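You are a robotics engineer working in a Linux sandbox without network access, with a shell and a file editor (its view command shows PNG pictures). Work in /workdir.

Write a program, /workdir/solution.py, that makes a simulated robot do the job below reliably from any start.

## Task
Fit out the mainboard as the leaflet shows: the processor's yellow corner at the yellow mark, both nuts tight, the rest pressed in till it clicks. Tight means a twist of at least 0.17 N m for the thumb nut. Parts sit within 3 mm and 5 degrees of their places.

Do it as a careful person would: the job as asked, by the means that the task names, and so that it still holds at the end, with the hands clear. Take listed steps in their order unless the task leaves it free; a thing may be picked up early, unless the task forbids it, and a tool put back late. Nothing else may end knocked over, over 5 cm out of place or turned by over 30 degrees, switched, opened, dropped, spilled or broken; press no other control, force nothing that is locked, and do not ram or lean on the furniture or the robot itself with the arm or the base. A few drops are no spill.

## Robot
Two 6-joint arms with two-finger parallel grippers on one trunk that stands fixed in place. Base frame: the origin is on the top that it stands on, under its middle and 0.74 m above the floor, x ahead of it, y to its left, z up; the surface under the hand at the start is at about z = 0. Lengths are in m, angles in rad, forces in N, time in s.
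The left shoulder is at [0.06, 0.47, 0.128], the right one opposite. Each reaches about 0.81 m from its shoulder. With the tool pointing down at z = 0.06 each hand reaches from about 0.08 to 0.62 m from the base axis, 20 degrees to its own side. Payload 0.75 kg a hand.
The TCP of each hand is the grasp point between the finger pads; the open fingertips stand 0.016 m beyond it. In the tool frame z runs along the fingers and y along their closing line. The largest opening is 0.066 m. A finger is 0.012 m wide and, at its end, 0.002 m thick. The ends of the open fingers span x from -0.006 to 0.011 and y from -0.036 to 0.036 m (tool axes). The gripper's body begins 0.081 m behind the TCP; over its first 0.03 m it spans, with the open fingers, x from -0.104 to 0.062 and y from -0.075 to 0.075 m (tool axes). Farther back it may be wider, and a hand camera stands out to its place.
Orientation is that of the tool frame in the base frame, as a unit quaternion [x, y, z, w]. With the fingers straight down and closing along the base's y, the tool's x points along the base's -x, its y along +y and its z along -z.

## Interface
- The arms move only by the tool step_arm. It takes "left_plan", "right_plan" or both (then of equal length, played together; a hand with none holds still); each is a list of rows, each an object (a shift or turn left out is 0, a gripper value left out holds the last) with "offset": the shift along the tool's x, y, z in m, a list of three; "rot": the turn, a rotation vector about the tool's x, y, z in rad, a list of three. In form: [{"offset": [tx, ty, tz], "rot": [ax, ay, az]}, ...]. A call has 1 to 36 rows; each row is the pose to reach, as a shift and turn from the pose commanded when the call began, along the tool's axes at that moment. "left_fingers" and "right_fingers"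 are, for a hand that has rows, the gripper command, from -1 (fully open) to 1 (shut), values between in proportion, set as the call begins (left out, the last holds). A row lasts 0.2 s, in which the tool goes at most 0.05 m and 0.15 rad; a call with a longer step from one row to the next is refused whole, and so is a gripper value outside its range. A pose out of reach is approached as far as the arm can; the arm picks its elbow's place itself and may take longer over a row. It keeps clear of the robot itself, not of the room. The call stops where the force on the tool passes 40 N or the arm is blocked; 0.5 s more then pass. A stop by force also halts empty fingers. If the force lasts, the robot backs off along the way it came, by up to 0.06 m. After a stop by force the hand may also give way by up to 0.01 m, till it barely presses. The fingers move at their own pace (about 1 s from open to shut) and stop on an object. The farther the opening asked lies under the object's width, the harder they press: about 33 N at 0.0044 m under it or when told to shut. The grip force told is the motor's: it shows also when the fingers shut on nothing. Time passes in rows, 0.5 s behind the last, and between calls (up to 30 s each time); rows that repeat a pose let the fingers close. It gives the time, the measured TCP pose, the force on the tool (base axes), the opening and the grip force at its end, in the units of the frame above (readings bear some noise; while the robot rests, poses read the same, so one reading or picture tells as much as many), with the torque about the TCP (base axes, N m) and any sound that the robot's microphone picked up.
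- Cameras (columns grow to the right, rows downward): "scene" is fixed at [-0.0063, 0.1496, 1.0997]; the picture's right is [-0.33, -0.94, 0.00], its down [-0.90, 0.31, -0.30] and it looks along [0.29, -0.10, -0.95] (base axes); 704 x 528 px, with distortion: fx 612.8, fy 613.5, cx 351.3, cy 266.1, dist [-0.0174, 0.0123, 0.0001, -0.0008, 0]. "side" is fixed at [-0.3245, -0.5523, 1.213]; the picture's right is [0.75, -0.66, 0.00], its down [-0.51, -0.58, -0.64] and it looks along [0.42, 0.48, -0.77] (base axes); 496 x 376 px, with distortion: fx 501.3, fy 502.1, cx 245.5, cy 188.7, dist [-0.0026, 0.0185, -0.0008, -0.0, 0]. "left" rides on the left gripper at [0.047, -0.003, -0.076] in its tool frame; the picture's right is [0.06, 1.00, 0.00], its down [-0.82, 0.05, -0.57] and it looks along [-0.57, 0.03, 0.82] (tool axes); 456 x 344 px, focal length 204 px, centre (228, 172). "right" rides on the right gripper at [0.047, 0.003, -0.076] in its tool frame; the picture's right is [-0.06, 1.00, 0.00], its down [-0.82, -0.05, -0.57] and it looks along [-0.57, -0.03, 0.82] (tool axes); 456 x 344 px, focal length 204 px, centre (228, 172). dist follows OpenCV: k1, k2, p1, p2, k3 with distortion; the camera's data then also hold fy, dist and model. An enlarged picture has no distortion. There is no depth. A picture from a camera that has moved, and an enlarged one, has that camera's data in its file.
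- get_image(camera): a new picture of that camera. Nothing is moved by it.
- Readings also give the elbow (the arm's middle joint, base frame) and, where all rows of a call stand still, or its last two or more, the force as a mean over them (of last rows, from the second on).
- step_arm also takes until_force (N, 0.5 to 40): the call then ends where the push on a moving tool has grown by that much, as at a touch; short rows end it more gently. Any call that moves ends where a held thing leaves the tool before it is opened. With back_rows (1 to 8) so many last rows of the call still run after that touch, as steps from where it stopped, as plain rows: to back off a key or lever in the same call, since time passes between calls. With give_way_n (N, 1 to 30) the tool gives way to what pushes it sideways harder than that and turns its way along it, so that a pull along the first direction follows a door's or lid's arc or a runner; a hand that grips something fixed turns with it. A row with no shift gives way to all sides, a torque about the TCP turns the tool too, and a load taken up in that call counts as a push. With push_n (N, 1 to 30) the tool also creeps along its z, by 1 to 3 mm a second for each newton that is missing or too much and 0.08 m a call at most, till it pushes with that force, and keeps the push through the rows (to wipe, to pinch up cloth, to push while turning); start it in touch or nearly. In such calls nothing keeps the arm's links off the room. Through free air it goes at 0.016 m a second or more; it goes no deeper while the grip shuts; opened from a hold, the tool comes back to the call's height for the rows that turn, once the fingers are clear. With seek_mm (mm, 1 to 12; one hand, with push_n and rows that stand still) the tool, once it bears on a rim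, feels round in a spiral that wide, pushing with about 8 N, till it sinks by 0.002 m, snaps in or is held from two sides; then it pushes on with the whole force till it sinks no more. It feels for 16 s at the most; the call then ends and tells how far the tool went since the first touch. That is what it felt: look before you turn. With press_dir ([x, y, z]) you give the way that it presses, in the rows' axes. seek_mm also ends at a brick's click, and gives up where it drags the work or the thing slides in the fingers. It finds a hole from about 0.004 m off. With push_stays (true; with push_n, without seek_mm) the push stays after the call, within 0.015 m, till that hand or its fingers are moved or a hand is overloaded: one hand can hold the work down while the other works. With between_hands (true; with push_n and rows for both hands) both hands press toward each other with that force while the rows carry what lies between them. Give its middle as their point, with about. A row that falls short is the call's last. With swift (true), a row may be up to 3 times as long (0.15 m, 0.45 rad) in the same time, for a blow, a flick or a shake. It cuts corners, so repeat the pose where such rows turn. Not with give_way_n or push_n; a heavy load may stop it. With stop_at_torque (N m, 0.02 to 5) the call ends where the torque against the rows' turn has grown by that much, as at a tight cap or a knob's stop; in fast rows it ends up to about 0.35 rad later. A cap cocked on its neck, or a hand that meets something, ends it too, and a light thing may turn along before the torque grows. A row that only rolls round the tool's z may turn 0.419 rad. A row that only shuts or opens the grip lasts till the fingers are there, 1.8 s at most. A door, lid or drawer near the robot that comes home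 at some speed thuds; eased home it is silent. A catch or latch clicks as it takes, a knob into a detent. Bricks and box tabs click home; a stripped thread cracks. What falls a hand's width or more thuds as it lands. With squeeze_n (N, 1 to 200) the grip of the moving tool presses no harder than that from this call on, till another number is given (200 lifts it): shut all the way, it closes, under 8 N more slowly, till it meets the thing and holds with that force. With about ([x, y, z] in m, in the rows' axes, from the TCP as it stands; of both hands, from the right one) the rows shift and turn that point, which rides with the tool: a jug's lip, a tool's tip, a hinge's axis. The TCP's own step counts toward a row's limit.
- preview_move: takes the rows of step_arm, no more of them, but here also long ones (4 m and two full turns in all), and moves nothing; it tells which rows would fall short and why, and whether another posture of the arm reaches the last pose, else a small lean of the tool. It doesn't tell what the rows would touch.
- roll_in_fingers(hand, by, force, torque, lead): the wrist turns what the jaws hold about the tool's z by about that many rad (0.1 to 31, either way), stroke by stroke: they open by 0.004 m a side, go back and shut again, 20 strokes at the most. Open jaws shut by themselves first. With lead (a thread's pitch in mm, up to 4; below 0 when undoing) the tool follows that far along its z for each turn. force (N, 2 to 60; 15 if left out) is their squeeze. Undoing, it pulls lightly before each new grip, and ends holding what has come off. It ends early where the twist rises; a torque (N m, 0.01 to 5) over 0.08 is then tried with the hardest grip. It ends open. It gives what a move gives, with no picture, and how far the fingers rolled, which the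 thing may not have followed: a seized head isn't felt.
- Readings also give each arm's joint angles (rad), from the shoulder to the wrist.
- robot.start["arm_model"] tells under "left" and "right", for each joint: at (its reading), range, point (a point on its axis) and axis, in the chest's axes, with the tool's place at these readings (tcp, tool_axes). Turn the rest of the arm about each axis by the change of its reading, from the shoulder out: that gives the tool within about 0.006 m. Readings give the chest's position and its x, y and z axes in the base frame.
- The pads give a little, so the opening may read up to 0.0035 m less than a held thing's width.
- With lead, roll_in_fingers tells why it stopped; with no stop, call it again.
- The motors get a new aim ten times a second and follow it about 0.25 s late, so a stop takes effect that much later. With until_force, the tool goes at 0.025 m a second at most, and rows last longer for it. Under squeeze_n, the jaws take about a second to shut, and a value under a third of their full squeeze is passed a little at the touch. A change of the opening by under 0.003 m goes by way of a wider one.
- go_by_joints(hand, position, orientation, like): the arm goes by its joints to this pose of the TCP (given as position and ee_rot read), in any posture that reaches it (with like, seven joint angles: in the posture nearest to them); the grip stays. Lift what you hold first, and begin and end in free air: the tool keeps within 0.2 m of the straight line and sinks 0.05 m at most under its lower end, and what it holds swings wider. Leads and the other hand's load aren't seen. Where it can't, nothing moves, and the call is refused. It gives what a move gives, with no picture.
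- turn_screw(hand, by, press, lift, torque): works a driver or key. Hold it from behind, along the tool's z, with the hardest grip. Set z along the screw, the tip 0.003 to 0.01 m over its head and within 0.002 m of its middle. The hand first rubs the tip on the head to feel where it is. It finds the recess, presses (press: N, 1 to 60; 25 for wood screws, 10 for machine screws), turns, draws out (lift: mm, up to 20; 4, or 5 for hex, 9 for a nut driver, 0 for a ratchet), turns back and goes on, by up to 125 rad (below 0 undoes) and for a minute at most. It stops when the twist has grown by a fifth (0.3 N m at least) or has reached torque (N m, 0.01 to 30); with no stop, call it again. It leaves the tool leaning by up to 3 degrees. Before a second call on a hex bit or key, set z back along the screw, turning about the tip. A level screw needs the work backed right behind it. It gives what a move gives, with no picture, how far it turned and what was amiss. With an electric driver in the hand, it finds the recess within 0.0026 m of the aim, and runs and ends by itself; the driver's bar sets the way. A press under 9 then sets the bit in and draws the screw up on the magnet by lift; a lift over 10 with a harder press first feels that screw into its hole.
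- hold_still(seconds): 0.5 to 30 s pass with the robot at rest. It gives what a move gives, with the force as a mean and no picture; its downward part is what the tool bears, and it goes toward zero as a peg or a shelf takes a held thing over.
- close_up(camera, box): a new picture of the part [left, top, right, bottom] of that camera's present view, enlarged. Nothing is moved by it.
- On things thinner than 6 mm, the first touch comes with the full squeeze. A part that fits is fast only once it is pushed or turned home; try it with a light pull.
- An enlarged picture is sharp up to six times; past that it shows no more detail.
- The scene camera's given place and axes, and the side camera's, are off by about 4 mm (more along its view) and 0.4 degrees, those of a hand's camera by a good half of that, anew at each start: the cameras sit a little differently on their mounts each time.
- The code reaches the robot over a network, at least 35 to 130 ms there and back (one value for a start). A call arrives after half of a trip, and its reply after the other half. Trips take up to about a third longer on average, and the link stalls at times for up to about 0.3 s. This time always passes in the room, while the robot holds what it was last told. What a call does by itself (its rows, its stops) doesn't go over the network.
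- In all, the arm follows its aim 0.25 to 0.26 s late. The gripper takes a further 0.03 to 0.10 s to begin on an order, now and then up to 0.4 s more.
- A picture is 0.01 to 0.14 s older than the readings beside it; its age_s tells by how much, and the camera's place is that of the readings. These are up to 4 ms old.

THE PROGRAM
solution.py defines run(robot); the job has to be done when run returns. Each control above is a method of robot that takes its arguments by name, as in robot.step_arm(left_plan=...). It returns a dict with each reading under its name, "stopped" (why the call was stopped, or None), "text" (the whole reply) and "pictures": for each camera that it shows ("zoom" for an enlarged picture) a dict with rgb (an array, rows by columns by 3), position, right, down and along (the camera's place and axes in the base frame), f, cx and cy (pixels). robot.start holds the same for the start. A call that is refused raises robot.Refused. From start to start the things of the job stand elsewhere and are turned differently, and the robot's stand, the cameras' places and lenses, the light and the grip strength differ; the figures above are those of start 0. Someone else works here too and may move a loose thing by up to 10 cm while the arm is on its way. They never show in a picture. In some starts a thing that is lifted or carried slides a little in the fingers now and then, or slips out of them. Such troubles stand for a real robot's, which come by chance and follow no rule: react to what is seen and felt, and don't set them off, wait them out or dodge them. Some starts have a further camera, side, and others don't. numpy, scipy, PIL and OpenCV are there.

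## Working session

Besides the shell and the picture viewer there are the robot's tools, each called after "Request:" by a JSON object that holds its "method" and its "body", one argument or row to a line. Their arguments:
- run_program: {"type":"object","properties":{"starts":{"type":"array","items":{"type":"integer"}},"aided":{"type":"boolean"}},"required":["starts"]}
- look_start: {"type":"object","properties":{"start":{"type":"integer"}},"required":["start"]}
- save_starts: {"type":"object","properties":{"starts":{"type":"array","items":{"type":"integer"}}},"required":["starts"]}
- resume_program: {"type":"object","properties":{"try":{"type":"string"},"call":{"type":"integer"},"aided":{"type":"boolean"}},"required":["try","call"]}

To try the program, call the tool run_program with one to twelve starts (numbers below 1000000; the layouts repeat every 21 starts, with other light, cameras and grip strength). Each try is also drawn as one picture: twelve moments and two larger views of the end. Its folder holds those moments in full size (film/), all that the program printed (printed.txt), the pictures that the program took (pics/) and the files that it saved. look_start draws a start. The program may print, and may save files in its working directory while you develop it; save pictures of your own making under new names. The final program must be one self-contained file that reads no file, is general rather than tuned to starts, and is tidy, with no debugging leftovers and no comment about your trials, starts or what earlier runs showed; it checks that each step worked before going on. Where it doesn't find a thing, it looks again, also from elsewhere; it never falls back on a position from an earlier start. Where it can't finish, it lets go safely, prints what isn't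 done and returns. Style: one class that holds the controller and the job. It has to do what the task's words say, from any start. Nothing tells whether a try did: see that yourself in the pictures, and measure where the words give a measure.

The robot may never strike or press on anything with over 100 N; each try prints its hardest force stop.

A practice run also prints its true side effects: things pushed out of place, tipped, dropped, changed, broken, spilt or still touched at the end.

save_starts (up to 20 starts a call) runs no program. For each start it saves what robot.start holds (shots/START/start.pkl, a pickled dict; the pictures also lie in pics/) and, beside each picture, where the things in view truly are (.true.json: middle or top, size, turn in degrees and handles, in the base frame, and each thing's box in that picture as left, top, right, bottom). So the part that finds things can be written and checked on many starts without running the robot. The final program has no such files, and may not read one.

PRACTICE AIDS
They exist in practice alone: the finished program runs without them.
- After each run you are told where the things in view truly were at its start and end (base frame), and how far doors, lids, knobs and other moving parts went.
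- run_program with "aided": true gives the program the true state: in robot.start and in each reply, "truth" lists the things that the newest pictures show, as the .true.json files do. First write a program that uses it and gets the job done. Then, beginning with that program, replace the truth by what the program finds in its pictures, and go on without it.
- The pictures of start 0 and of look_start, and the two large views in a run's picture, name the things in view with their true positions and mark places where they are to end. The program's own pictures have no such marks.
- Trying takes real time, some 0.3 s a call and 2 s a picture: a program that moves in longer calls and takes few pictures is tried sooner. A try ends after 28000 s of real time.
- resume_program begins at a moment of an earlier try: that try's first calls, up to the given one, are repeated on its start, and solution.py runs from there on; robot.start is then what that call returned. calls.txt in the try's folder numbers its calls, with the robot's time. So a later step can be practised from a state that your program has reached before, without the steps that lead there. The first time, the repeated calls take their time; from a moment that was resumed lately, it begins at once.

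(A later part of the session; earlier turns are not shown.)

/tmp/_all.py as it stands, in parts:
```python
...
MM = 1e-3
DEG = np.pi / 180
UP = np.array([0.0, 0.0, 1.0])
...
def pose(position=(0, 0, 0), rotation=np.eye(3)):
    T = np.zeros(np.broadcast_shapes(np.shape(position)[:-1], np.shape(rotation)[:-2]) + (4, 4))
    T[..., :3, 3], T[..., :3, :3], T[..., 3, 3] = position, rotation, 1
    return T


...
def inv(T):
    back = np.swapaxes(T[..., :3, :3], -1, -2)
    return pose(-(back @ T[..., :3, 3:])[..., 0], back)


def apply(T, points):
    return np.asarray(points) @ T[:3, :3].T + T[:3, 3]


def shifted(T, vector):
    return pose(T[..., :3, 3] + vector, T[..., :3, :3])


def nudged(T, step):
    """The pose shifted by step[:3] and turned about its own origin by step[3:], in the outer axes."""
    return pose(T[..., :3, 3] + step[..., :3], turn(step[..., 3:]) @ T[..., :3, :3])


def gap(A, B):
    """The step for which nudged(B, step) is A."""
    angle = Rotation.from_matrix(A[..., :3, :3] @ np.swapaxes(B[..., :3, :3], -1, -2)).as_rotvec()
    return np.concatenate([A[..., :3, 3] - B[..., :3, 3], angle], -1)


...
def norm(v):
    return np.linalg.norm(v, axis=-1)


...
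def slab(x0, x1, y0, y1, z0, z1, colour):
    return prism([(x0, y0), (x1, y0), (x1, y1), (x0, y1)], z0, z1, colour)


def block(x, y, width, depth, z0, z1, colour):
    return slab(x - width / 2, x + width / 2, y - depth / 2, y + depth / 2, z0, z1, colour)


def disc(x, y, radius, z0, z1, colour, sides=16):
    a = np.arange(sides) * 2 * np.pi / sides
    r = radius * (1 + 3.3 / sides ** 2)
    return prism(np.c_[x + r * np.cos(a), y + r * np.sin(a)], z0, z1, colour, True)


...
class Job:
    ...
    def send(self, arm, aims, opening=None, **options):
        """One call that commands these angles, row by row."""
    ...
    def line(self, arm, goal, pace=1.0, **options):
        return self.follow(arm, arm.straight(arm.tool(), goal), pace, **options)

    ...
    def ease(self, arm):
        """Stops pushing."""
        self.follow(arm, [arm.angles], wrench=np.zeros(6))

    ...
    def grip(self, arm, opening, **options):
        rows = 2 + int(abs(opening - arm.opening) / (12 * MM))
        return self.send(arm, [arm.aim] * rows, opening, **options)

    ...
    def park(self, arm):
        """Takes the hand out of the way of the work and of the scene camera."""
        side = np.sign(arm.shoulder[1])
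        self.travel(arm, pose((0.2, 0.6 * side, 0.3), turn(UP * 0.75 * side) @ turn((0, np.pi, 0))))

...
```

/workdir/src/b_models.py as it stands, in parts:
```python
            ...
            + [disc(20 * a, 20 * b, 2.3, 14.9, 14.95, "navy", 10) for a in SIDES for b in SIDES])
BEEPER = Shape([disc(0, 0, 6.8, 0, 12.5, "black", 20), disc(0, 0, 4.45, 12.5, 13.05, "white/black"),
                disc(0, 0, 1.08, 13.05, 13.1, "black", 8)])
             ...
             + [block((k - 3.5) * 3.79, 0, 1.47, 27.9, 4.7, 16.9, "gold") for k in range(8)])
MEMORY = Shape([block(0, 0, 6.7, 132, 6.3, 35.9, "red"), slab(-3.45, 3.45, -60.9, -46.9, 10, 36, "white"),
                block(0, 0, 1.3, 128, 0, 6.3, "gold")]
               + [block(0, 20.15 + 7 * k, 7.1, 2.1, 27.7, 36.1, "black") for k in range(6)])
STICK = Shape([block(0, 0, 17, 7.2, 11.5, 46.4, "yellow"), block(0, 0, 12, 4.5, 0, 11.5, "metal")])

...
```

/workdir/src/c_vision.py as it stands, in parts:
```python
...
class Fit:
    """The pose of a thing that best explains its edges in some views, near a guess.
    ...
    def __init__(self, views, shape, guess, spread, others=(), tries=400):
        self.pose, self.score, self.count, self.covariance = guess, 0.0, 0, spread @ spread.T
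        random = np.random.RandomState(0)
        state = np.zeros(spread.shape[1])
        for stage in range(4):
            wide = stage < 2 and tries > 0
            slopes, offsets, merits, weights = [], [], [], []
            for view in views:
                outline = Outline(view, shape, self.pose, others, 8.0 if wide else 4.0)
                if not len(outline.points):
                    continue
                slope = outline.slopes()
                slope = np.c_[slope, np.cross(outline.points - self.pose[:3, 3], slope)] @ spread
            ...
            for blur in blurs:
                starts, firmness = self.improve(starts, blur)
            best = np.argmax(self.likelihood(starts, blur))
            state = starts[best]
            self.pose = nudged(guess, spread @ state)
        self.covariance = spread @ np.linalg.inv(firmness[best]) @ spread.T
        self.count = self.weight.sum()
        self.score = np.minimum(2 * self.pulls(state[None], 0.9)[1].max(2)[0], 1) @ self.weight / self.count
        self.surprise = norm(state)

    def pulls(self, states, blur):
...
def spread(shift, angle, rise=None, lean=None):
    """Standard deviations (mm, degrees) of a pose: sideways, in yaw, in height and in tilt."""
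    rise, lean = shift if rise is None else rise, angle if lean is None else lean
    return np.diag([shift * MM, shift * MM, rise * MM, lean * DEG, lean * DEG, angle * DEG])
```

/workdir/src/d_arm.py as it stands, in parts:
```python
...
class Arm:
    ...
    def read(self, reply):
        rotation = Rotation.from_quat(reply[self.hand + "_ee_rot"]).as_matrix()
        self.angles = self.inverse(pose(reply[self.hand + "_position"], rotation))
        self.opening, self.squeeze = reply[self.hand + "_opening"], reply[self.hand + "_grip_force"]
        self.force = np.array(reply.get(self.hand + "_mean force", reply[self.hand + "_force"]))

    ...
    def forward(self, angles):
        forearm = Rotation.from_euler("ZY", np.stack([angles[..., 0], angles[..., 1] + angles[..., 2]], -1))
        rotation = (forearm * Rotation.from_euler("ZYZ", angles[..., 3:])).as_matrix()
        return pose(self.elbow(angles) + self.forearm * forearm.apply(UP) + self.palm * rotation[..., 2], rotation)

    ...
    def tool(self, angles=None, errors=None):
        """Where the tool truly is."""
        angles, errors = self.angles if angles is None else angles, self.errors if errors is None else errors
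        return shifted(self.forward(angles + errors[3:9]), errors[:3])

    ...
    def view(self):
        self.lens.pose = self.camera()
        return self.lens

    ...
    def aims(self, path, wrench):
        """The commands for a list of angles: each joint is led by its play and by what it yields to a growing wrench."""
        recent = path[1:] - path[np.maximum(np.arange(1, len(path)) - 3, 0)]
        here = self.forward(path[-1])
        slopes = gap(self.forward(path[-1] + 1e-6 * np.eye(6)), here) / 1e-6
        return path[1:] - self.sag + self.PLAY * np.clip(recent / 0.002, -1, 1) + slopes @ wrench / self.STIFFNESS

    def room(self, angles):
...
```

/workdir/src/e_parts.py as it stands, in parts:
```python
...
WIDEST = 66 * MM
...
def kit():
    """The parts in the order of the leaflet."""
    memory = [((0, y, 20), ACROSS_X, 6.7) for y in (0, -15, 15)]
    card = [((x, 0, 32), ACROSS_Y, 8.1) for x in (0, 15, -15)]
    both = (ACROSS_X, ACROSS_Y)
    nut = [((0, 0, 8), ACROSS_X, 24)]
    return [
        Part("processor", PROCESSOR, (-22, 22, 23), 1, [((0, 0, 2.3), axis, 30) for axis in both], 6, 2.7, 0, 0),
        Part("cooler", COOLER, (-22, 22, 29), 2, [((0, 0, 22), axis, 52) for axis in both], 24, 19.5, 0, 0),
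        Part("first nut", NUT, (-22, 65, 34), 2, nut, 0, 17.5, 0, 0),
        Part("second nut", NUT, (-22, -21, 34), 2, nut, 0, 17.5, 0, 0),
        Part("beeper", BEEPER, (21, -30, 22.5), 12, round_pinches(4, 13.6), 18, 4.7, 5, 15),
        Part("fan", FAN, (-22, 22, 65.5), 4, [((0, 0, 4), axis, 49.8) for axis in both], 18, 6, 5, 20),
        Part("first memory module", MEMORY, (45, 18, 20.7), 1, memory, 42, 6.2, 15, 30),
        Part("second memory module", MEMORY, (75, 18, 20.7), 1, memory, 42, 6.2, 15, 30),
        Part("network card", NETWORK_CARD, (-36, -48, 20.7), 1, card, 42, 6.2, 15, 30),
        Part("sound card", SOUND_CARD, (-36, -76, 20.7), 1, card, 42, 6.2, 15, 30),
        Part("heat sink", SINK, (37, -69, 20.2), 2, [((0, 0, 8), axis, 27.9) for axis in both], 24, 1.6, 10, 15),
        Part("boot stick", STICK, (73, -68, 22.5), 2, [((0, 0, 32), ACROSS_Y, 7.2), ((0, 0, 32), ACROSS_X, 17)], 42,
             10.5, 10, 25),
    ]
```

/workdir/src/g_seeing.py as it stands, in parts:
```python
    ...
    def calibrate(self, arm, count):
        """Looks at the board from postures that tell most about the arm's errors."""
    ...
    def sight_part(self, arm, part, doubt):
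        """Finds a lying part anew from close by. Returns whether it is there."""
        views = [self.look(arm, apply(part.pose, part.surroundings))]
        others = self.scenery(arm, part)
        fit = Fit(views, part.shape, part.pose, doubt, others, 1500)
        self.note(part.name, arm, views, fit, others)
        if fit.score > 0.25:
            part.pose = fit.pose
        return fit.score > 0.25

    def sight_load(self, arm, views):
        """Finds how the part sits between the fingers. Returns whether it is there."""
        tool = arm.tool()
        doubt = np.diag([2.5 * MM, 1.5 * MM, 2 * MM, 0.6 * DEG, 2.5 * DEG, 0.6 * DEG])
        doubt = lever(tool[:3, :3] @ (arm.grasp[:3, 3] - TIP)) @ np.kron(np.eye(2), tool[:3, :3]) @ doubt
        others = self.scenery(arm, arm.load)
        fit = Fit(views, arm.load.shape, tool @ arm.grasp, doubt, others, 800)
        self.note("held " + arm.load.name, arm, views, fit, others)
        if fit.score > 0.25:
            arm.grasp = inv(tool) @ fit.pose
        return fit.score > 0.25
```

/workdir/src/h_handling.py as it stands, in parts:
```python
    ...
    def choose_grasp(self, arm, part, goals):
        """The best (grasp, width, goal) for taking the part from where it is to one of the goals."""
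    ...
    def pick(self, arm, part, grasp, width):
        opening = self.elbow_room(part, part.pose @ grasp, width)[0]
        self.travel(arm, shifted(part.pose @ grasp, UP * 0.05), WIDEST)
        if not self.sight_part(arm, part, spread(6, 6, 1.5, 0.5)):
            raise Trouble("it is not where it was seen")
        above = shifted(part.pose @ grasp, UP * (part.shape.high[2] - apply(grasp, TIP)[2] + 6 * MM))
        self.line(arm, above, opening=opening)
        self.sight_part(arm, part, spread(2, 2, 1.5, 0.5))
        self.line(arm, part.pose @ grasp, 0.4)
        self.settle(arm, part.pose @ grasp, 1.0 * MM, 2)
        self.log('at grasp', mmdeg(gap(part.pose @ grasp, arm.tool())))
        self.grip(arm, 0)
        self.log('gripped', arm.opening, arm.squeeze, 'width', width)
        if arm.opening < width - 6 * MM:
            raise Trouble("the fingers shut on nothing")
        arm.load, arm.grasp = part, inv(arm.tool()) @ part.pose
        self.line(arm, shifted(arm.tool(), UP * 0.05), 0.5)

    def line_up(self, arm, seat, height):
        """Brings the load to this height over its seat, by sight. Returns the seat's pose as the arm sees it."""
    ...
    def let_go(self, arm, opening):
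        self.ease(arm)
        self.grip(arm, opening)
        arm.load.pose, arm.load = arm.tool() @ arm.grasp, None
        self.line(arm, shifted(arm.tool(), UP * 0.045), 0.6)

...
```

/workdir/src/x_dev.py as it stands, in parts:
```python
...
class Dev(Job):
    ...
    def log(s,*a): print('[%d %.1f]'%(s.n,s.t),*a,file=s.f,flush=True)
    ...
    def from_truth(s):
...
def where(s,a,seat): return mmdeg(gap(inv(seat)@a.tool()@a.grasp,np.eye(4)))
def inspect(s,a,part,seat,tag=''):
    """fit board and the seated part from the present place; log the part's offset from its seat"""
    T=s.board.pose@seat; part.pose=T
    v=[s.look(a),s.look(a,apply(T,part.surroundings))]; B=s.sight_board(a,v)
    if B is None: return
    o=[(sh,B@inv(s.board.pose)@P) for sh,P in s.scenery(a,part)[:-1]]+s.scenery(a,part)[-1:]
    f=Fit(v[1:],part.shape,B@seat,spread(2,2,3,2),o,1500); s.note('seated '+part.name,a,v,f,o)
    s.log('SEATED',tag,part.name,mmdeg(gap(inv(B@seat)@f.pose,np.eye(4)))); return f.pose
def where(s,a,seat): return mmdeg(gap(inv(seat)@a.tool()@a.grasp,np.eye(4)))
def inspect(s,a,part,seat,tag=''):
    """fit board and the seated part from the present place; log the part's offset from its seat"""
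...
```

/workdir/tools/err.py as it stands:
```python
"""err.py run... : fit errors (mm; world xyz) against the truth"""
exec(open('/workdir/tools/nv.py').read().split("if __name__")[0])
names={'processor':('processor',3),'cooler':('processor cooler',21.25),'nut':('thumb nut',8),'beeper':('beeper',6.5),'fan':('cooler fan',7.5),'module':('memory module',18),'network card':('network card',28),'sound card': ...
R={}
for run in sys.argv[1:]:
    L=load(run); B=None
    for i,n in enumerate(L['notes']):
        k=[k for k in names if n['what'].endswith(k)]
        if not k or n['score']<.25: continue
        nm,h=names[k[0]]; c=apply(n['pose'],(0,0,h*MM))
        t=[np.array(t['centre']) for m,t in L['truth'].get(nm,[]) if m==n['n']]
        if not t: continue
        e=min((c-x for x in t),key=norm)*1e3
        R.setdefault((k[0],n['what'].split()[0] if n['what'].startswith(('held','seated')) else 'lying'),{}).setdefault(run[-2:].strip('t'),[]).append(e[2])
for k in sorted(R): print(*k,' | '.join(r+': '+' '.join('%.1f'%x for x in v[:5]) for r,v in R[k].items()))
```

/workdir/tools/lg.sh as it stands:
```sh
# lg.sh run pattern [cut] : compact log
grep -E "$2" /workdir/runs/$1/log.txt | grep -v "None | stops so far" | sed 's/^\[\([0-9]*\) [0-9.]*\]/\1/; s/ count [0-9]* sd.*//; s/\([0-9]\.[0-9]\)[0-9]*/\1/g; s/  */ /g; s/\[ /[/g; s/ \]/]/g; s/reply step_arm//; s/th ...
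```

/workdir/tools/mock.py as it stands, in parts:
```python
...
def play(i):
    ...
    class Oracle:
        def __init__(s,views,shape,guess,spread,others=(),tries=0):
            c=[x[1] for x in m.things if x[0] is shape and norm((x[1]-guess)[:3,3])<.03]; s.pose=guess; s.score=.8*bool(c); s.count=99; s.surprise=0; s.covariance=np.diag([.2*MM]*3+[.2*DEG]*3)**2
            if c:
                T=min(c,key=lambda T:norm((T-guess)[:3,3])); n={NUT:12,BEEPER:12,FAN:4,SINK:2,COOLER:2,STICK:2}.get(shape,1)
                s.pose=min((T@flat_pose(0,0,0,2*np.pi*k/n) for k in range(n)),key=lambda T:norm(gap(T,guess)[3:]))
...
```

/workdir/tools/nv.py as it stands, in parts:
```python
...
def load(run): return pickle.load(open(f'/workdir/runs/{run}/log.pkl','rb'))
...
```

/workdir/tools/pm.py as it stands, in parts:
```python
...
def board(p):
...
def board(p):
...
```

```bash
cd /workdir
python3 - <<'EOF'
def sub(path,old,new,count=1):
    s=open(path).read(); assert old in s,(path,old); open(path,'w').write(s.replace(old,new,count))
m='src/b_models.py'
sub(m,'block(0, 0, 17, 7.2, 11.5, 46.4, "yellow"), block(0, 0, 12, 4.5, 0, 11.5, "metal")','block(0, 0, 17.8, 7.8, 12, 47, "yellow"), block(0, 0, 12, 4.5, 0, 12, "metal")')
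sub(m,'block(0, 0, 6.7, 132, 6.3, 35.9, "red"), slab(-3.45, 3.45, -60.9, -46.9, 10, 36, "white")','block(0, 0, 6.8, 132.8, 6.3, 36, "red"), slab(-3.5, 3.5, -61.2, -47.2, 10, 36.1, "white")')
sub(m,'block(0, 20.15 + 7 * k, 7.1, 2.1, 27.7, 36.1, "black")','block(0, 20.25 + 7.03 * k, 7.2, 2.1, 27.7, 36.2, "black")')
sub(m,'disc(0, 0, 6.8, 0, 12.5, "black", 20), disc(0, 0, 4.45,','disc(0, 0, 6.92, 0, 12.5, "black", 20), disc(0, 0, 4.5,')
sub('src/c_vision.py','''        self.surprise = norm(state)
''','''        self.state = state
''')
open('src/c_vision.py','a').write('''

def locate(view, shape, guess, doubt, others, tries):
    """A fit in one view that puts little trust in how large the thing looks."""
    slack = np.r_[0.025 * (apply(guess, shape.middle) - view.pose[:3, 3]), 0, 0, 0]
    fit = Fit([view], shape, guess, np.c_[doubt, slack], others, tries)
    fit.seen, fit.pose = fit.pose, nudged(fit.pose, -slack * fit.state[-1])
    return fit
''')
sub('src/c_vision.py','''        state = np.zeros(spread.shape[1])
''','''        self.state = state = np.zeros(spread.shape[1])
''')
g='src/g_seeing.py'
sub(g,'fit = Fit(views, part.shape, part.pose, doubt, others, 1500)','fit = locate(views[0], part.shape, part.pose, doubt, others, 1500)')
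sub(g,'fit = Fit(views, arm.load.shape, tool @ arm.grasp, doubt, others, 800)','fit = locate(views[0], arm.load.shape, tool @ arm.grasp, doubt, others, 800)')
sub(g,'np.diag([2.5 * MM, 1.5 * MM, 2 * MM, 0.6 * DEG, 2.5 * DEG, 0.6 * DEG])','np.diag([0.5 * MM, 1.5 * MM, 3 * MM, 0.6 * DEG, 2.5 * DEG, 0.6 * DEG])')
sub('src/h_handling.py','spread(6, 6, 1.5, 0.5)','spread(6, 6, 0.4, 0.5)')
sub('src/h_handling.py','spread(2, 2, 1.5, 0.5)','spread(2, 2, 0.4, 0.5)')
sub('src/e_parts.py','[((0, 0, 2.3), axis, 30) for axis in both]','[((0, 0, 2.6), axis, 30) for axis in both]')
sub('tools/mock.py','s.surprise=0;','s.state=np.zeros(spread.shape[1]);')
sub('src/d_arm.py','''        """The commands for a list of angles: each joint is led by its play and by what it yields to a growing wrench."""
        recent = path[1:] - path[np.maximum(np.arange(1, len(path)) - 3, 0)]
        here = self.forward(path[-1])
        slopes = gap(self.forward(path[-1] + 1e-6 * np.eye(6)), here) / 1e-6
        return path[1:] - self.sag + self.PLAY * np.clip(recent / 0.002, -1, 1) + slopes @ wrench / self.STIFFNESS
''','''        """The commands for a list of angles: each joint is led by its play and by what it yields to the wrench."""
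        recent = path[1:] - path[np.maximum(np.arange(1, len(path)) - 3, 0)]
        return path[1:] - self.sag + self.PLAY * np.clip(recent / 0.002, -1, 1) + self.give(wrench)

    def give(self, wrench):
        """How far the commands must lead the joints for the tool to push with this wrench."""
        return wrench @ gap(self.forward(self.angles + 1e-6 * np.eye(6)), self.forward(self.angles)).T / 1e-6 / self.STIFFNESS
''')
EOF
cat > /tmp/x4.py <<'EOF'
def stiff(s,a):
    s.ease(a); b=a.aim.copy()
    for j in range(6):
        for d in(1,-1):
            s.send(a,[b+np.eye(6)[j]*d*[.03,.012,.012,.03,.02,.06][j]]*3); s.log('STIFF',j,d,'%.4f %.3f'%((a.aim-a.angles)[j],(gap(a.forward(a.angles+1e-6*np.eye(6)),a.forward(a.angles))/1e-6@np.r_[s.last['left_mean force'],s.last['left_torque']])[j]))
def experiment(s):
    s.from_truth(); a=s.left; done=False
    s.park(s.right); s.calibrate(a,6); s.log('errors',a.errors*1e3)
    for i,p in enumerate(s.parts[6:10]):
        if p.pose is None or abs(p.pose[2,2])<.9: continue
        try:
            c=s.choose_grasp(a,p,[s.board.pose@x for x in p.seats])
            if c is None: s.log('NO GRASP',p.name); continue
            G,w,goal=c; seat=inv(s.board.pose)@goal; s.log('=====',p.name,'tilt',np.degrees(np.arccos(-G[2,2])))
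            s.pick(a,p,G,w); n=s.clicks
            S=s.line_up(a,seat,p.rim+.005); lead=np.zeros(3)
            for trial in range(3):
                for k in range(5):
                    at=[shifted(S,lead+UP*(p.rim+z*MM))@inv(a.grasp) for z in(4,-2.5)]
                    s.line(a,shifted(a.tool(),UP*max(0,at[0][2,3]-a.tool()[2,3])),.4); s.line(a,at[0],.4); s.line(a,at[1],.12,wrench=np.zeros(6))
                    miss=(a.tool()@a.grasp-S)[:3,3]; s.log('touch',where(s,a,S),a.force); lead[:2]-=.5*miss[:2]
                    if norm(miss[:2])<.0009: break
                if (i+trial)%3==2:
                    R=a.tool()[:3,:3]; r=s.send(a,[a.aim]*3,push_n=28,seek_mm=2,press_dir=list(-UP@R)); s.log('SEEK',where(s,a,S),a.force)
                    a.aim=a.angles if r['stopped'] else a.angles-a.sag
                else:
                    P=(a.tool()@a.grasp)[:3,3]; T=a.tool(); X,Y=S[:3,0],S[:3,1]
                    if 'mem' in p.name: X,Y=Y,X
                    def go(tag,F,f=0*UP,m=0):
                        f=f-F*UP; s.line(a,shifted(pose(np.r_[T[:2,3],a.tool()[2,3]],T[:3,:3]),-UP*.0015),.2,rest=2,wrench=np.r_[f,np.cross(P-T[:3,3],f)+m*UP]); s.log(' ',tag,F,where(s,a,S),a.force)
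                    go('down',8)
                    for tag,f,m in(('along+',4*X,0),('along-',-4*X,0),('across+',2.5*Y,0),('across-',-2.5*Y,0),('yaw+',0*X,.2),('yaw-',0*X,-.2)): go(tag,8,f,m)
                    for F in(15,22,28):
                        if s.clicks==n: go('down',F)
                    if s.clicks==n:
                        for tag,f in(('along+',8*X),('along-',-8*X)):
                            if s.clicks==n: go(tag,22,f)
                if s.clicks>n: break
                s.ease(a)
            else: s.log('FAILED')
            if s.clicks>n and not done: stiff(s,a); done=True
            s.let_go(a,min(w+.005,WIDEST)); s.grip(a,WIDEST); inspect(s,a,p,seat)
        except Trouble as e:
            s.log('TROUBLE',e); 
            if a.load: return
EOF
python3 tools/build.py src/x_dev.py /tmp/x4.py; bash /tmp/sum.sh 4
```

```text
1129 lines
CRASH
4 first ram 12 KeyError: 'left_mean force'
```

Request:
{"method": "run_program", "body": {
  "starts": [4,16],
  "aided": true
}}

```text
start 4: the program ran to its end; ended at 331 s after 220 calls; force stops 0; side effects: none; picture: runs/021_start4/film.png
truly, at the start (base frame, m): mainboard test rig middle [0.269, 0.185, 0.026], turned -89.0 degrees; processor middle [0.285, 0.343, 0.017], turned -80.0 degrees; processor cooler middle [0.297, 0.481, 0.021], turned -97.0 degrees; thumb nut middle [0.473, 0.323, 0.008], turned -121.0 degrees; thumb nut middle [0.434, 0.432, 0.008], turned 133.0 degrees; cooler fan middle [0.525, 0.468, 0.008], turned 151.0 degrees; memory module middle [0.388, 0.02, 0.028], turned -96.0 degrees; memory module middle [0.384, -0.02, 0.028], turned -96.0 degrees; network card middle [0.296, 0.0, 0.038], turned -96.0 degrees; sound card middle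 [0.393, -0.106, 0.006], turned -180.0 degrees; chip heat sink middle [0.419, 0.348, 0.008], turned 28.0 degrees; boot stick middle [0.38, -0.055, 0.029], turned -96.0 degrees; beeper middle [0.072, 0.245, 0.007], turned 167.0 degrees; card holder middle [0.355, -0.007, 0.008], turned -96.0 degrees; ball top middle [0.334, -0.145, 0.016], turned -96.0 degrees; small orange button middle [0.395, -0.185, 0.015], turned -90.0 degrees
truly, at the end (base frame, m): mainboard test rig middle [0.268, 0.186, 0.026], turned -89.0 degrees; processor middle [0.285, 0.343, 0.017], turned -80.0 degrees; processor cooler middle [0.297, 0.481, 0.021], turned -97.0 degrees; thumb nut middle [0.473, 0.323, 0.008], turned -121.0 degrees; thumb nut middle [0.434, 0.432, 0.008], turned 133.0 degrees; cooler fan middle [0.525, 0.468, 0.008], turned 151.0 degrees; memory module middle [0.288, 0.111, 0.043], turned -89.0 degrees; memory module middle [0.288, 0.141, 0.039], turned -89.0 degrees; network card middle [0.22, 0.221, 0.049], turned -89.0 degrees; sound card middle [0.393, -0.106, 0.006], turned -180.0 degrees; chip heat sink middle [0.419, 0.348, 0.008], turned 28.0 degrees; boot stick middle [0.38, -0.055, 0.029], turned -96.0 degrees; beeper middle [0.072, 0.245, 0.007], turned 167.0 degrees; processor rest middle [0.285, 0.343, 0.007], turned -80.0 degrees; card holder middle [0.355, -0.006, 0.008], turned -96.0 degrees; arcade stick case middle [0.33, -0.44, 0.026], turned -90.0 degrees

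start 16: the program ran to its end; ended at 361 s after 242 calls; force stops 0; side effects: none; picture: runs/021_start16/film.png
truly, at the start (base frame, m): mainboard test rig middle [0.264, 0.17, 0.026], turned 173.0 degrees; processor middle [0.254, 0.336, 0.017], turned -89.0 degrees; processor cooler middle [0.439, 0.1, 0.021], turned -12.0 degrees; thumb nut middle [0.327, 0.378, 0.008], turned -54.0 degrees; thumb nut middle [0.421, 0.453, 0.008], turned 97.0 degrees; cooler fan middle [0.248, 0.458, 0.008], turned 164.0 degrees; memory module middle [0.376, -0.044, 0.028], turned -96.0 degrees; memory module middle [0.373, -0.083, 0.028], turned -96.0 degrees; network card middle [0.284, -0.064, 0.038], turned -96.0 degrees; sound card middle [0.188, -0.043, 0.006], turned -130.0 degrees; chip heat sink middle [0.441, 0.277, 0.008], turned 22.0 degrees; boot stick middle [0.369, -0.119, 0.029], turned -96.0 degrees; beeper middle [0.363, 0.506, 0.007], turned -97.0 degrees; arcade stick case middle [0.33, -0.44, 0.026], turned -90.0 degrees; leaflet middle [0.629, -0.44, 0.133], turned -90.0 degrees; shaft sleeve middle [0.395, -0.25, 0.016], turned -90.0 degrees
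truly, at the end (base frame, m): mainboard test rig middle [0.261, 0.172, 0.026], turned 172.0 degrees; processor middle [0.254, 0.336, 0.017], turned -89.0 degrees; processor cooler middle [0.439, 0.1, 0.021], turned -12.0 degrees; thumb nut middle [0.327, 0.378, 0.008], turned -54.0 degrees; thumb nut middle [0.421, 0.453, 0.008], turned 97.0 degrees; cooler fan middle [0.248, 0.458, 0.008], turned 164.0 degrees; memory module middle [0.185, 0.165, 0.041], turned 172.0 degrees; memory module middle [0.242, 0.149, 0.031], turned -98.0 degrees; network card middle [0.307, 0.222, 0.052], turned 173.0 degrees; sound card middle [0.188, -0.043, 0.006], turned -130.0 degrees; chip heat sink middle [0.441, 0.277, 0.008], turned 22.0 degrees; boot stick middle [0.369, -0.118, 0.029], turned -95.0 degrees; beeper middle [0.363, 0.506, 0.007], turned -97.0 degrees; processor rest middle [0.254, 0.336, 0.007], turned -89.0 degrees; leaflet middle [0.605, 0.162, 0.133], turned -94.0 degrees; card holder middle [0.343, -0.069, 0.008], turned -95.0 degrees
```

```bash
cd /workdir && sed -i 's/^grep -E "$2"\(.*\)| cut/grep -E "$2"\1| sed "s,stopped in row,stop,; s,(left hand),,"| cut/' tools/lg.sh; for r in 4 16; do bash tools/lg.sh 021_start$r '====|touch|down|along|across|yaw|snap|SEATED|TROU|FAIL|SEEK|stopped' 125 | sed 's/\] \[[^ ]* [^ ]* \([^ ]*\)\]$/] \1/' | head -75; done; grep -h STIFF runs/021_start*/log.txt | cut -d' ' -f4- | tr '\n' ';'
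```

```text
19 ===== first memory module tilt 12.0
42 touch [-0.9 0.5 6.3 0.3 -0.2 0.0] 6.3
45 touch [1.1 0.9 6.9 0.4 -0.2 -0.0] 5.7
48 touch [2.7 0.3 6.8 0.2 -0.6 -0.1] 5.3
51 touch [-0.6 -0.4 6.4 0.2 -0.4 -0.1] 5.1
52 down 8 [-0.7 -0.3 5.5 0.3 -0.5 0.] 11.1
53 along+ 8 [-0.7 -0.1 5.1 0.1 -0.5 -0.1] 11.4
54 along- 8 [-0.8 -0.0 5.1 0.3 -0.5 0.] 12.6
55 across+ 8 [-0.6 -0.1 5.0 0.3 -0.5 -0.2] 12.3
56 across- 8 [-0.4 -0.2 4.9 0.3 -0.5 -0.1] 12.9
57 yaw+ 8 [-0.5 -0.2 4.8 0.3 -0.6 0.5] 13.8
58 yaw- 8 [-0.6 -0.3 4.8 0.2 -0.3 -0.9] 12.5
59 down 15 [-0.6 -0.3 4.0 0.2 -0.5 -0.4] 18.7
60 down 22 [-0.7 -0.4 3.5 0.3 -0.5 0.1] 23.2
61 down 28 [-0.7 -0.9 2.1 -0.0 -0.5 -0.1] 27.8
62 along+ 22 [-0.7 -0.4 1.2 -0.0 -0.5 0.1] 25.1
63  None | heard: snap
63 along- 22 [-0.7 0.7 0.2 0.3 -0.6 0.2] 25.1
82 SEATED first memory module [-1.1 0.2 0.1 -0.2 0.1 -0.0] ([0.2, 0.1, 0.0], -89.0, 2)
82 ===== second memory module tilt 0.0
107 touch [-0.6 0.3 7.4 0.1 -0.1 0.0] 3.6
108 down 8 [-0.4 0.3 6.0 0.1 -0.2 0.0] 9.
109 along+ 8 [-0.4 0.6 5.5 0.0 -0.3 0.0] 10.5
110 along- 8 [-0.5 0.1 5.2 0.2 -0.2 0.0] 11.1
111 across+ 8 [-0.4 0.1 5.1 0.2 -0.2 0.0] 9.7
112 across- 8 [-0.4 0.1 5.0 0.2 -0.2 0.0] 9.8
113 yaw+ 8 [-0.5 0.1 5.0 0.1 -0.2 0.4] 8.6
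114 yaw- 8 [-0.4 0.2 5.0 0.3 -0.2 -0.5] 9.9
115 down 15 [-0.4 0.1 4.7 0.2 -0.2 -0.2] 15.6
116 down 22 [-0.5 0.2 3.8 0.2 -0.2 -0.1] 23.4
117 down 28 [-0.6 -0.4 2.7 0.1 -0.1 0.0] 25.9
118 along+ 22 [-0.4 -0.4 2.5 0.1 -0.2 0.0] 25.1
119 along- 22 [-0.4 -0.3 2.7 0.0 -0.3 -0.1] 25.3
123 touch [-0.8 -0.8 3.1 -0.2 0.3 -0.0] -6.6
126 touch [-1.3 -1.1 3.4 -0.3 0.4 -0.0] -11.9
129 touch [-1.0 -1.6 4.4 -0.3 0.4 -0.0] -5.9
132 touch [4. 1.9 10.0 0.2 -0.7 0.0] 2.7
135 touch [2.1 1.7 9.3 0.3 -0.7 -0.0] 6.1
136  None | the left tool went since the first touch: [0.0, -0.0, -0.0]
136 SEEK [2.9 2.8 5.9 0.1 -0.5 -0.0] 10.3
140 touch [-1.1 1.4 4.0 0.2 0.1 0.0] 3.1
143 touch [-1. -0.5 5.5 0.0 -0. -0.0] 6.7
146 touch [-0.9 -0.5 6.1 0.1 -0.1 -0.1] 6.2
149 touch [-0.6 -1.5 5.7 -0.2 0.3 -0.0] 5.2
152 touch [2.0 0.8 7.5 0.2 -0.3 -0.0] 5.3
153 down 8 [1.9 1.5 5.8 0.2 -0.3 -0.0] 9.3
154 along+ 8 [1.9 1.7 5.7 0.2 -0.3 0.0] 12.8
155 along- 8 [2.3 -0.4 5.8 0.2 -0.1 -0.2] 11.8
156 across+ 8 [2.7 -0.5 5.7 0.1 -0.2 -0.4] 11.3
157 across- 8 [2.5 -0.4 5.6 0.2 -0.2 -0.1] 10.3
158 yaw+ 8 [2.5 -0.4 5.6 0.2 -0.2 0.1] 11.8
159 yaw- 8 [2.5 -0.4 5.6 0.0 -0.2 -0.7] 12.4
160 down 15 [2.6 -0.2 5.5 0.1 -0.3 -0.4] 17.8
161 down 22 [2.6 -0.2 5.5 0.1 -0.4 -0.2] 27.4
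162 down 28 [2.6 -0.1 5.4 0.2 -0.4 -0.0] 32.1
163 along+ 22 [-1.4 10.8 2.5 0.8 -0.1 0.6] 20.4
164 along- 22 [-0.5 -0.4 2.1 0.4 0.3 -0.4] 22.3
165 FAILED
171 SEATED second memory module [-0.0 0.9 3.9 2.3 0.0 0.0] ([0.2, 0.1, 0.0], -89.0, 3)
171 ===== network card tilt 0.0
194 touch [1.3 0.2 6.1 -0.0 -0.1 0.0] 10.5
197 touch [0.8 0.2 6.2 0.0 -0.0 0.0] 10.3
198  None | the left tool went since the first touch: [0.0, 0.0, -0.0]
198 SEEK [0.6 0.3 4.9 -0.0 -0.1 0.1] 9.6
202 touch [-1.2 0.1 5.8 -0. 0.3 0.0] 16.3
205 touch [0.1 0.0 5.8 -0.0 0.0 0.1] 12.8
206 down 8 [0.2 0.2 4.5 0.1 0.0 0.0] 16.2
207 along+ 8 [0.4 0.2 3.9 -0.0 0.0 0.0] 19.
208 along- 8 [0.5 0.2 3.7 -0.0 0.0 0.0] 20.0
209 across+ 8 [0.6 0.6 3.7 0.1 0.0 0.1] 20.6
210 across- 8 [0.6 0.4 3.7 0.1 0.0 0.1] 19.9
211 yaw+ 8 [0.6 0.3 3.6 0.0 -0.0 0.5] 21.4
212 yaw- 8 [0.7 0.3 3.6 0.1 0.0 -0.3] 19.0
213 down 15 [0.7 0.3 3.4 0.0 -0.0 0.0] 23.9
214  None | heard: snap
20 ===== first memory module tilt 29.9
45 touch [0.4 0.2 6.0 0.0 0.1 -0.0] 5.9
46 down 8 [0.5 0.1 5.3 0.0 0.4 0.] 8.2
47 along+ 8 [0.4 0.3 4.9 0.1 0.4 -0.0] 10.5
48 along- 8 [0.6 0.2 4.8 -0.0 0.2 -0.0] 13.3
49 across+ 8 [0.9 0.6 4.7 -0.0 0.2 0.1] 14.0
50 across- 8 [0.4 0.4 4.0 0.2 0.1 0.1] 14.4
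51 yaw+ 8 [0.4 0.6 3.5 0.0 0.1 0.5] 15.8
52 yaw- 8 [0.6 0.7 3.5 0.1 0.7 -0.7] 17.0
53 down 15 [0.6 0.9 3.6 0.1 0.2 -0.1] 17.3
54 down 22 [0.6 0.7 2.4 0.2 0.2 -0.3] 25.2
55 down 28 [0.6 0.2 1.2 -0.0 0.3 -0.3] 28.8
56 along+ 22 [0.6 1. 0.5 0.0 0.4 -0.2] 26.5
57 along- 22 [0.7 0.7 0.1 0.0 0.4 -0.2] 23.5
61 touch [3.3 -4.3 0.9 -0.8 -0.4 -0.7] -10.3
64 touch [2.6 0.2 7.8 0.0 -0.3 -0.8] 4.8
67 touch [-5.6 5.0 9.8 0.8 0.3 0.2] 2.1
70 touch [-3.3 2.9 7.4 0.6 0.3 0.2] 4.2
73 touch [-0.8 1.2 7.2 0.5 0.1 0.2] 6.1
74 down 8 [-1.5 0.0 3.3 0.3 0.4 -0.1] 6.0
75 along+ 8 [-1.5 2.2 1.5 0.2 0.6 0.1] 7.3
76 along- 8 [-1.8 1.9 0.0 0.5 0.3 -0.0] 12.4
77 across+ 8 [-1.8 2.2 0.1 0.5 0.3 0.1] 11.4
78 across- 8 [-2.3 1.8 0.0 0.5 0.5 -0.0] 9.1
79 yaw+ 8 [-2.3 1.9 -0.0 0.5 -0.0 0.9] 9.7
80 yaw- 8 [-2.4 2.2 0.0 0.5 1.0 -0.5] 10.1
81 down 15 [-1.8 2.1 -0.1 0.5 0.5 -0.1] 16.4
82 down 22 [-1.8 2.0 -0.3 0.6 0.4 0.1] 22.0
83 down 28 [-1.9 2.0 -0.4 0.6 0.4 0.1] 29.7
84 along+ 22 [-1.7 2.6 -0.2 0.8 0.4 0.1] 22.2
85 along- 22 [-2.0 1.5 -0.5 0.5 0.1 0.2] 23.9
89 touch [1.0 -1.1 5.6 0.2 0.1 -0.0] 8.
92 touch [2.1 0.1 5.6 0.6 -0.1 -0.0] 9.8
95 touch [-1.9 -0.9 5.3 0.3 0.2 0.0] 8.1
98 touch [-0.1 0.8 5.8 0.4 0.1 -0.0] 5.6
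99  stop 3 : it sank and bears again, or is held from two sides;  | the left tool went since the first touch: [0.0, -0.0, -0.
99 SEEK [-5.4 6.4 -1.0 2.5 1.2 1.2] 9.8
100 FAILED
106 SEATED first memory module [-0.4 0.7 -3.5 -0.9 -0.3 -0.0] []
106 ===== second memory module tilt 17.9
131 touch [0.2 0.5 4.1 0.0 -0.1 -0.2] 4.4
132 down 8 [0.3 0.7 3.9 0.1 -0.2 -0.3] 16.6
133 along+ 8 [0.2 0.8 3.9 0.0 -0.2 -0.0] 17.2
134 along- 8 [0.1 0.6 3.7 0.2 -0.3 -0.1] 16.4
135 across+ 8 [0.4 0.6 3.7 -0.0 -0.1 -0.0] 15.5
136 across- 8 [0.2 0.1 3.6 -0.0 -0.4 0.0] 13.0
137 yaw+ 8 [0.1 0.4 3.7 0.0 -0.6 0.3] 14.9
138 yaw- 8 [0.4 0.6 3.6 -0.1 0.0 -0.9] 17.
139 down 15 [0.5 0.6 3.5 -0.0 -0.2 -0.1] 20.3
140 down 22 [0.6 0.6 3.4 -0. -0.3 -0.1] 27.9
141 down 28 [0.7 0.6 3.2 0.0 -0.3 -0.4] 31.7
142 along+ 22 [0.6 1. 2.8 0.1 -0.0 -0.4] 28.2
143 along- 22 [0.5 0.5 2.6 0.0 -0.2 -0.2] 27.3
147 touch [0.2 0.6 4.6 -0.0 0.0 0.0] 2.4
148  None | the left tool went since the first touch: [0.0, -0.0, -0.0]
148 SEEK [0.0 1.4 2.5 0.4 -0.2 0.0] 9.7
152 touch [0.3 -0.1 5.4 -0.0 -0.1 -0.0] 6.
153 down 8 [0.5 -0.1 4.2 -0.1 -0.3 -0.0] 10.0
154 along+ 8 [0.6 -0.0 3.3 -0.1 -0.3 -0.0] 12.4
155 along- 8 [0.7 -0.1 3.0 -0.0 -0.3 -0.3] 15.
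156 across+ 8 [0.9 0.0 2.6 -0.2 -0.0 -0.0] 15.4
157 across- 8 [0.6 -0.2 2.4 -0.1 -0.3 -0.0] 17.2
158 yaw+ 8 [0.6 -0.0 2.4 -0.1 -0.3 0.4] 18.1
159 yaw- 8 [0.7 0.0 2.1 -0.1 -0.0 -0.4] 19.8
160 down 15 [0.4 0.0 1.0 -0.0 0.0 -0.1] 23.4
161 down 22 [0.7 0.2 0.9 0.1 -0.1 -0.2] 27.5
162 down 28 [0.9 0.2 0.8 0.0 -0.0 -0.0] 30.4
163 along+ 22 [0.6 0.1 0.7 -0.1 0.1 -0.2] 27.3
164 along- 22 [0.8 0.0 0.5 0.0 -0.0 -0.1] 25.3
165 FAILED
171 SEATED second memory module [0. -0.0 3.2 1.0 0.0 -0.0] ([0.1, 0.1, 0.0], 172.0, 2)
171 ===== network card tilt 6.0
196 touch [-0.2 0.1 5.9 0.0 0.2 -0.1] 4.5
197  None | the left tool went since the first touch: [0.0, -0.0, -0.0]
197 SEEK [-0.1 -0.1 4.5 -0.3 -0.0 0.2] 9.6
0 1 0.0234 -2.018;0 -1 -0.0304 1.457;1 1 -0.0107 -0.163;1 -1 -0.0344 1.942;2 1 0.0014 -1.433;2 -1 -0.0186 3.723;3 1 0.0272 -0.863;3 -1 -0.0119 0.782;4 1 0.0146 -1.168;4 -1 -0.0255 0.900;5 1 0.0124 -0.447;5 -1 -0.0283 0.509;
```

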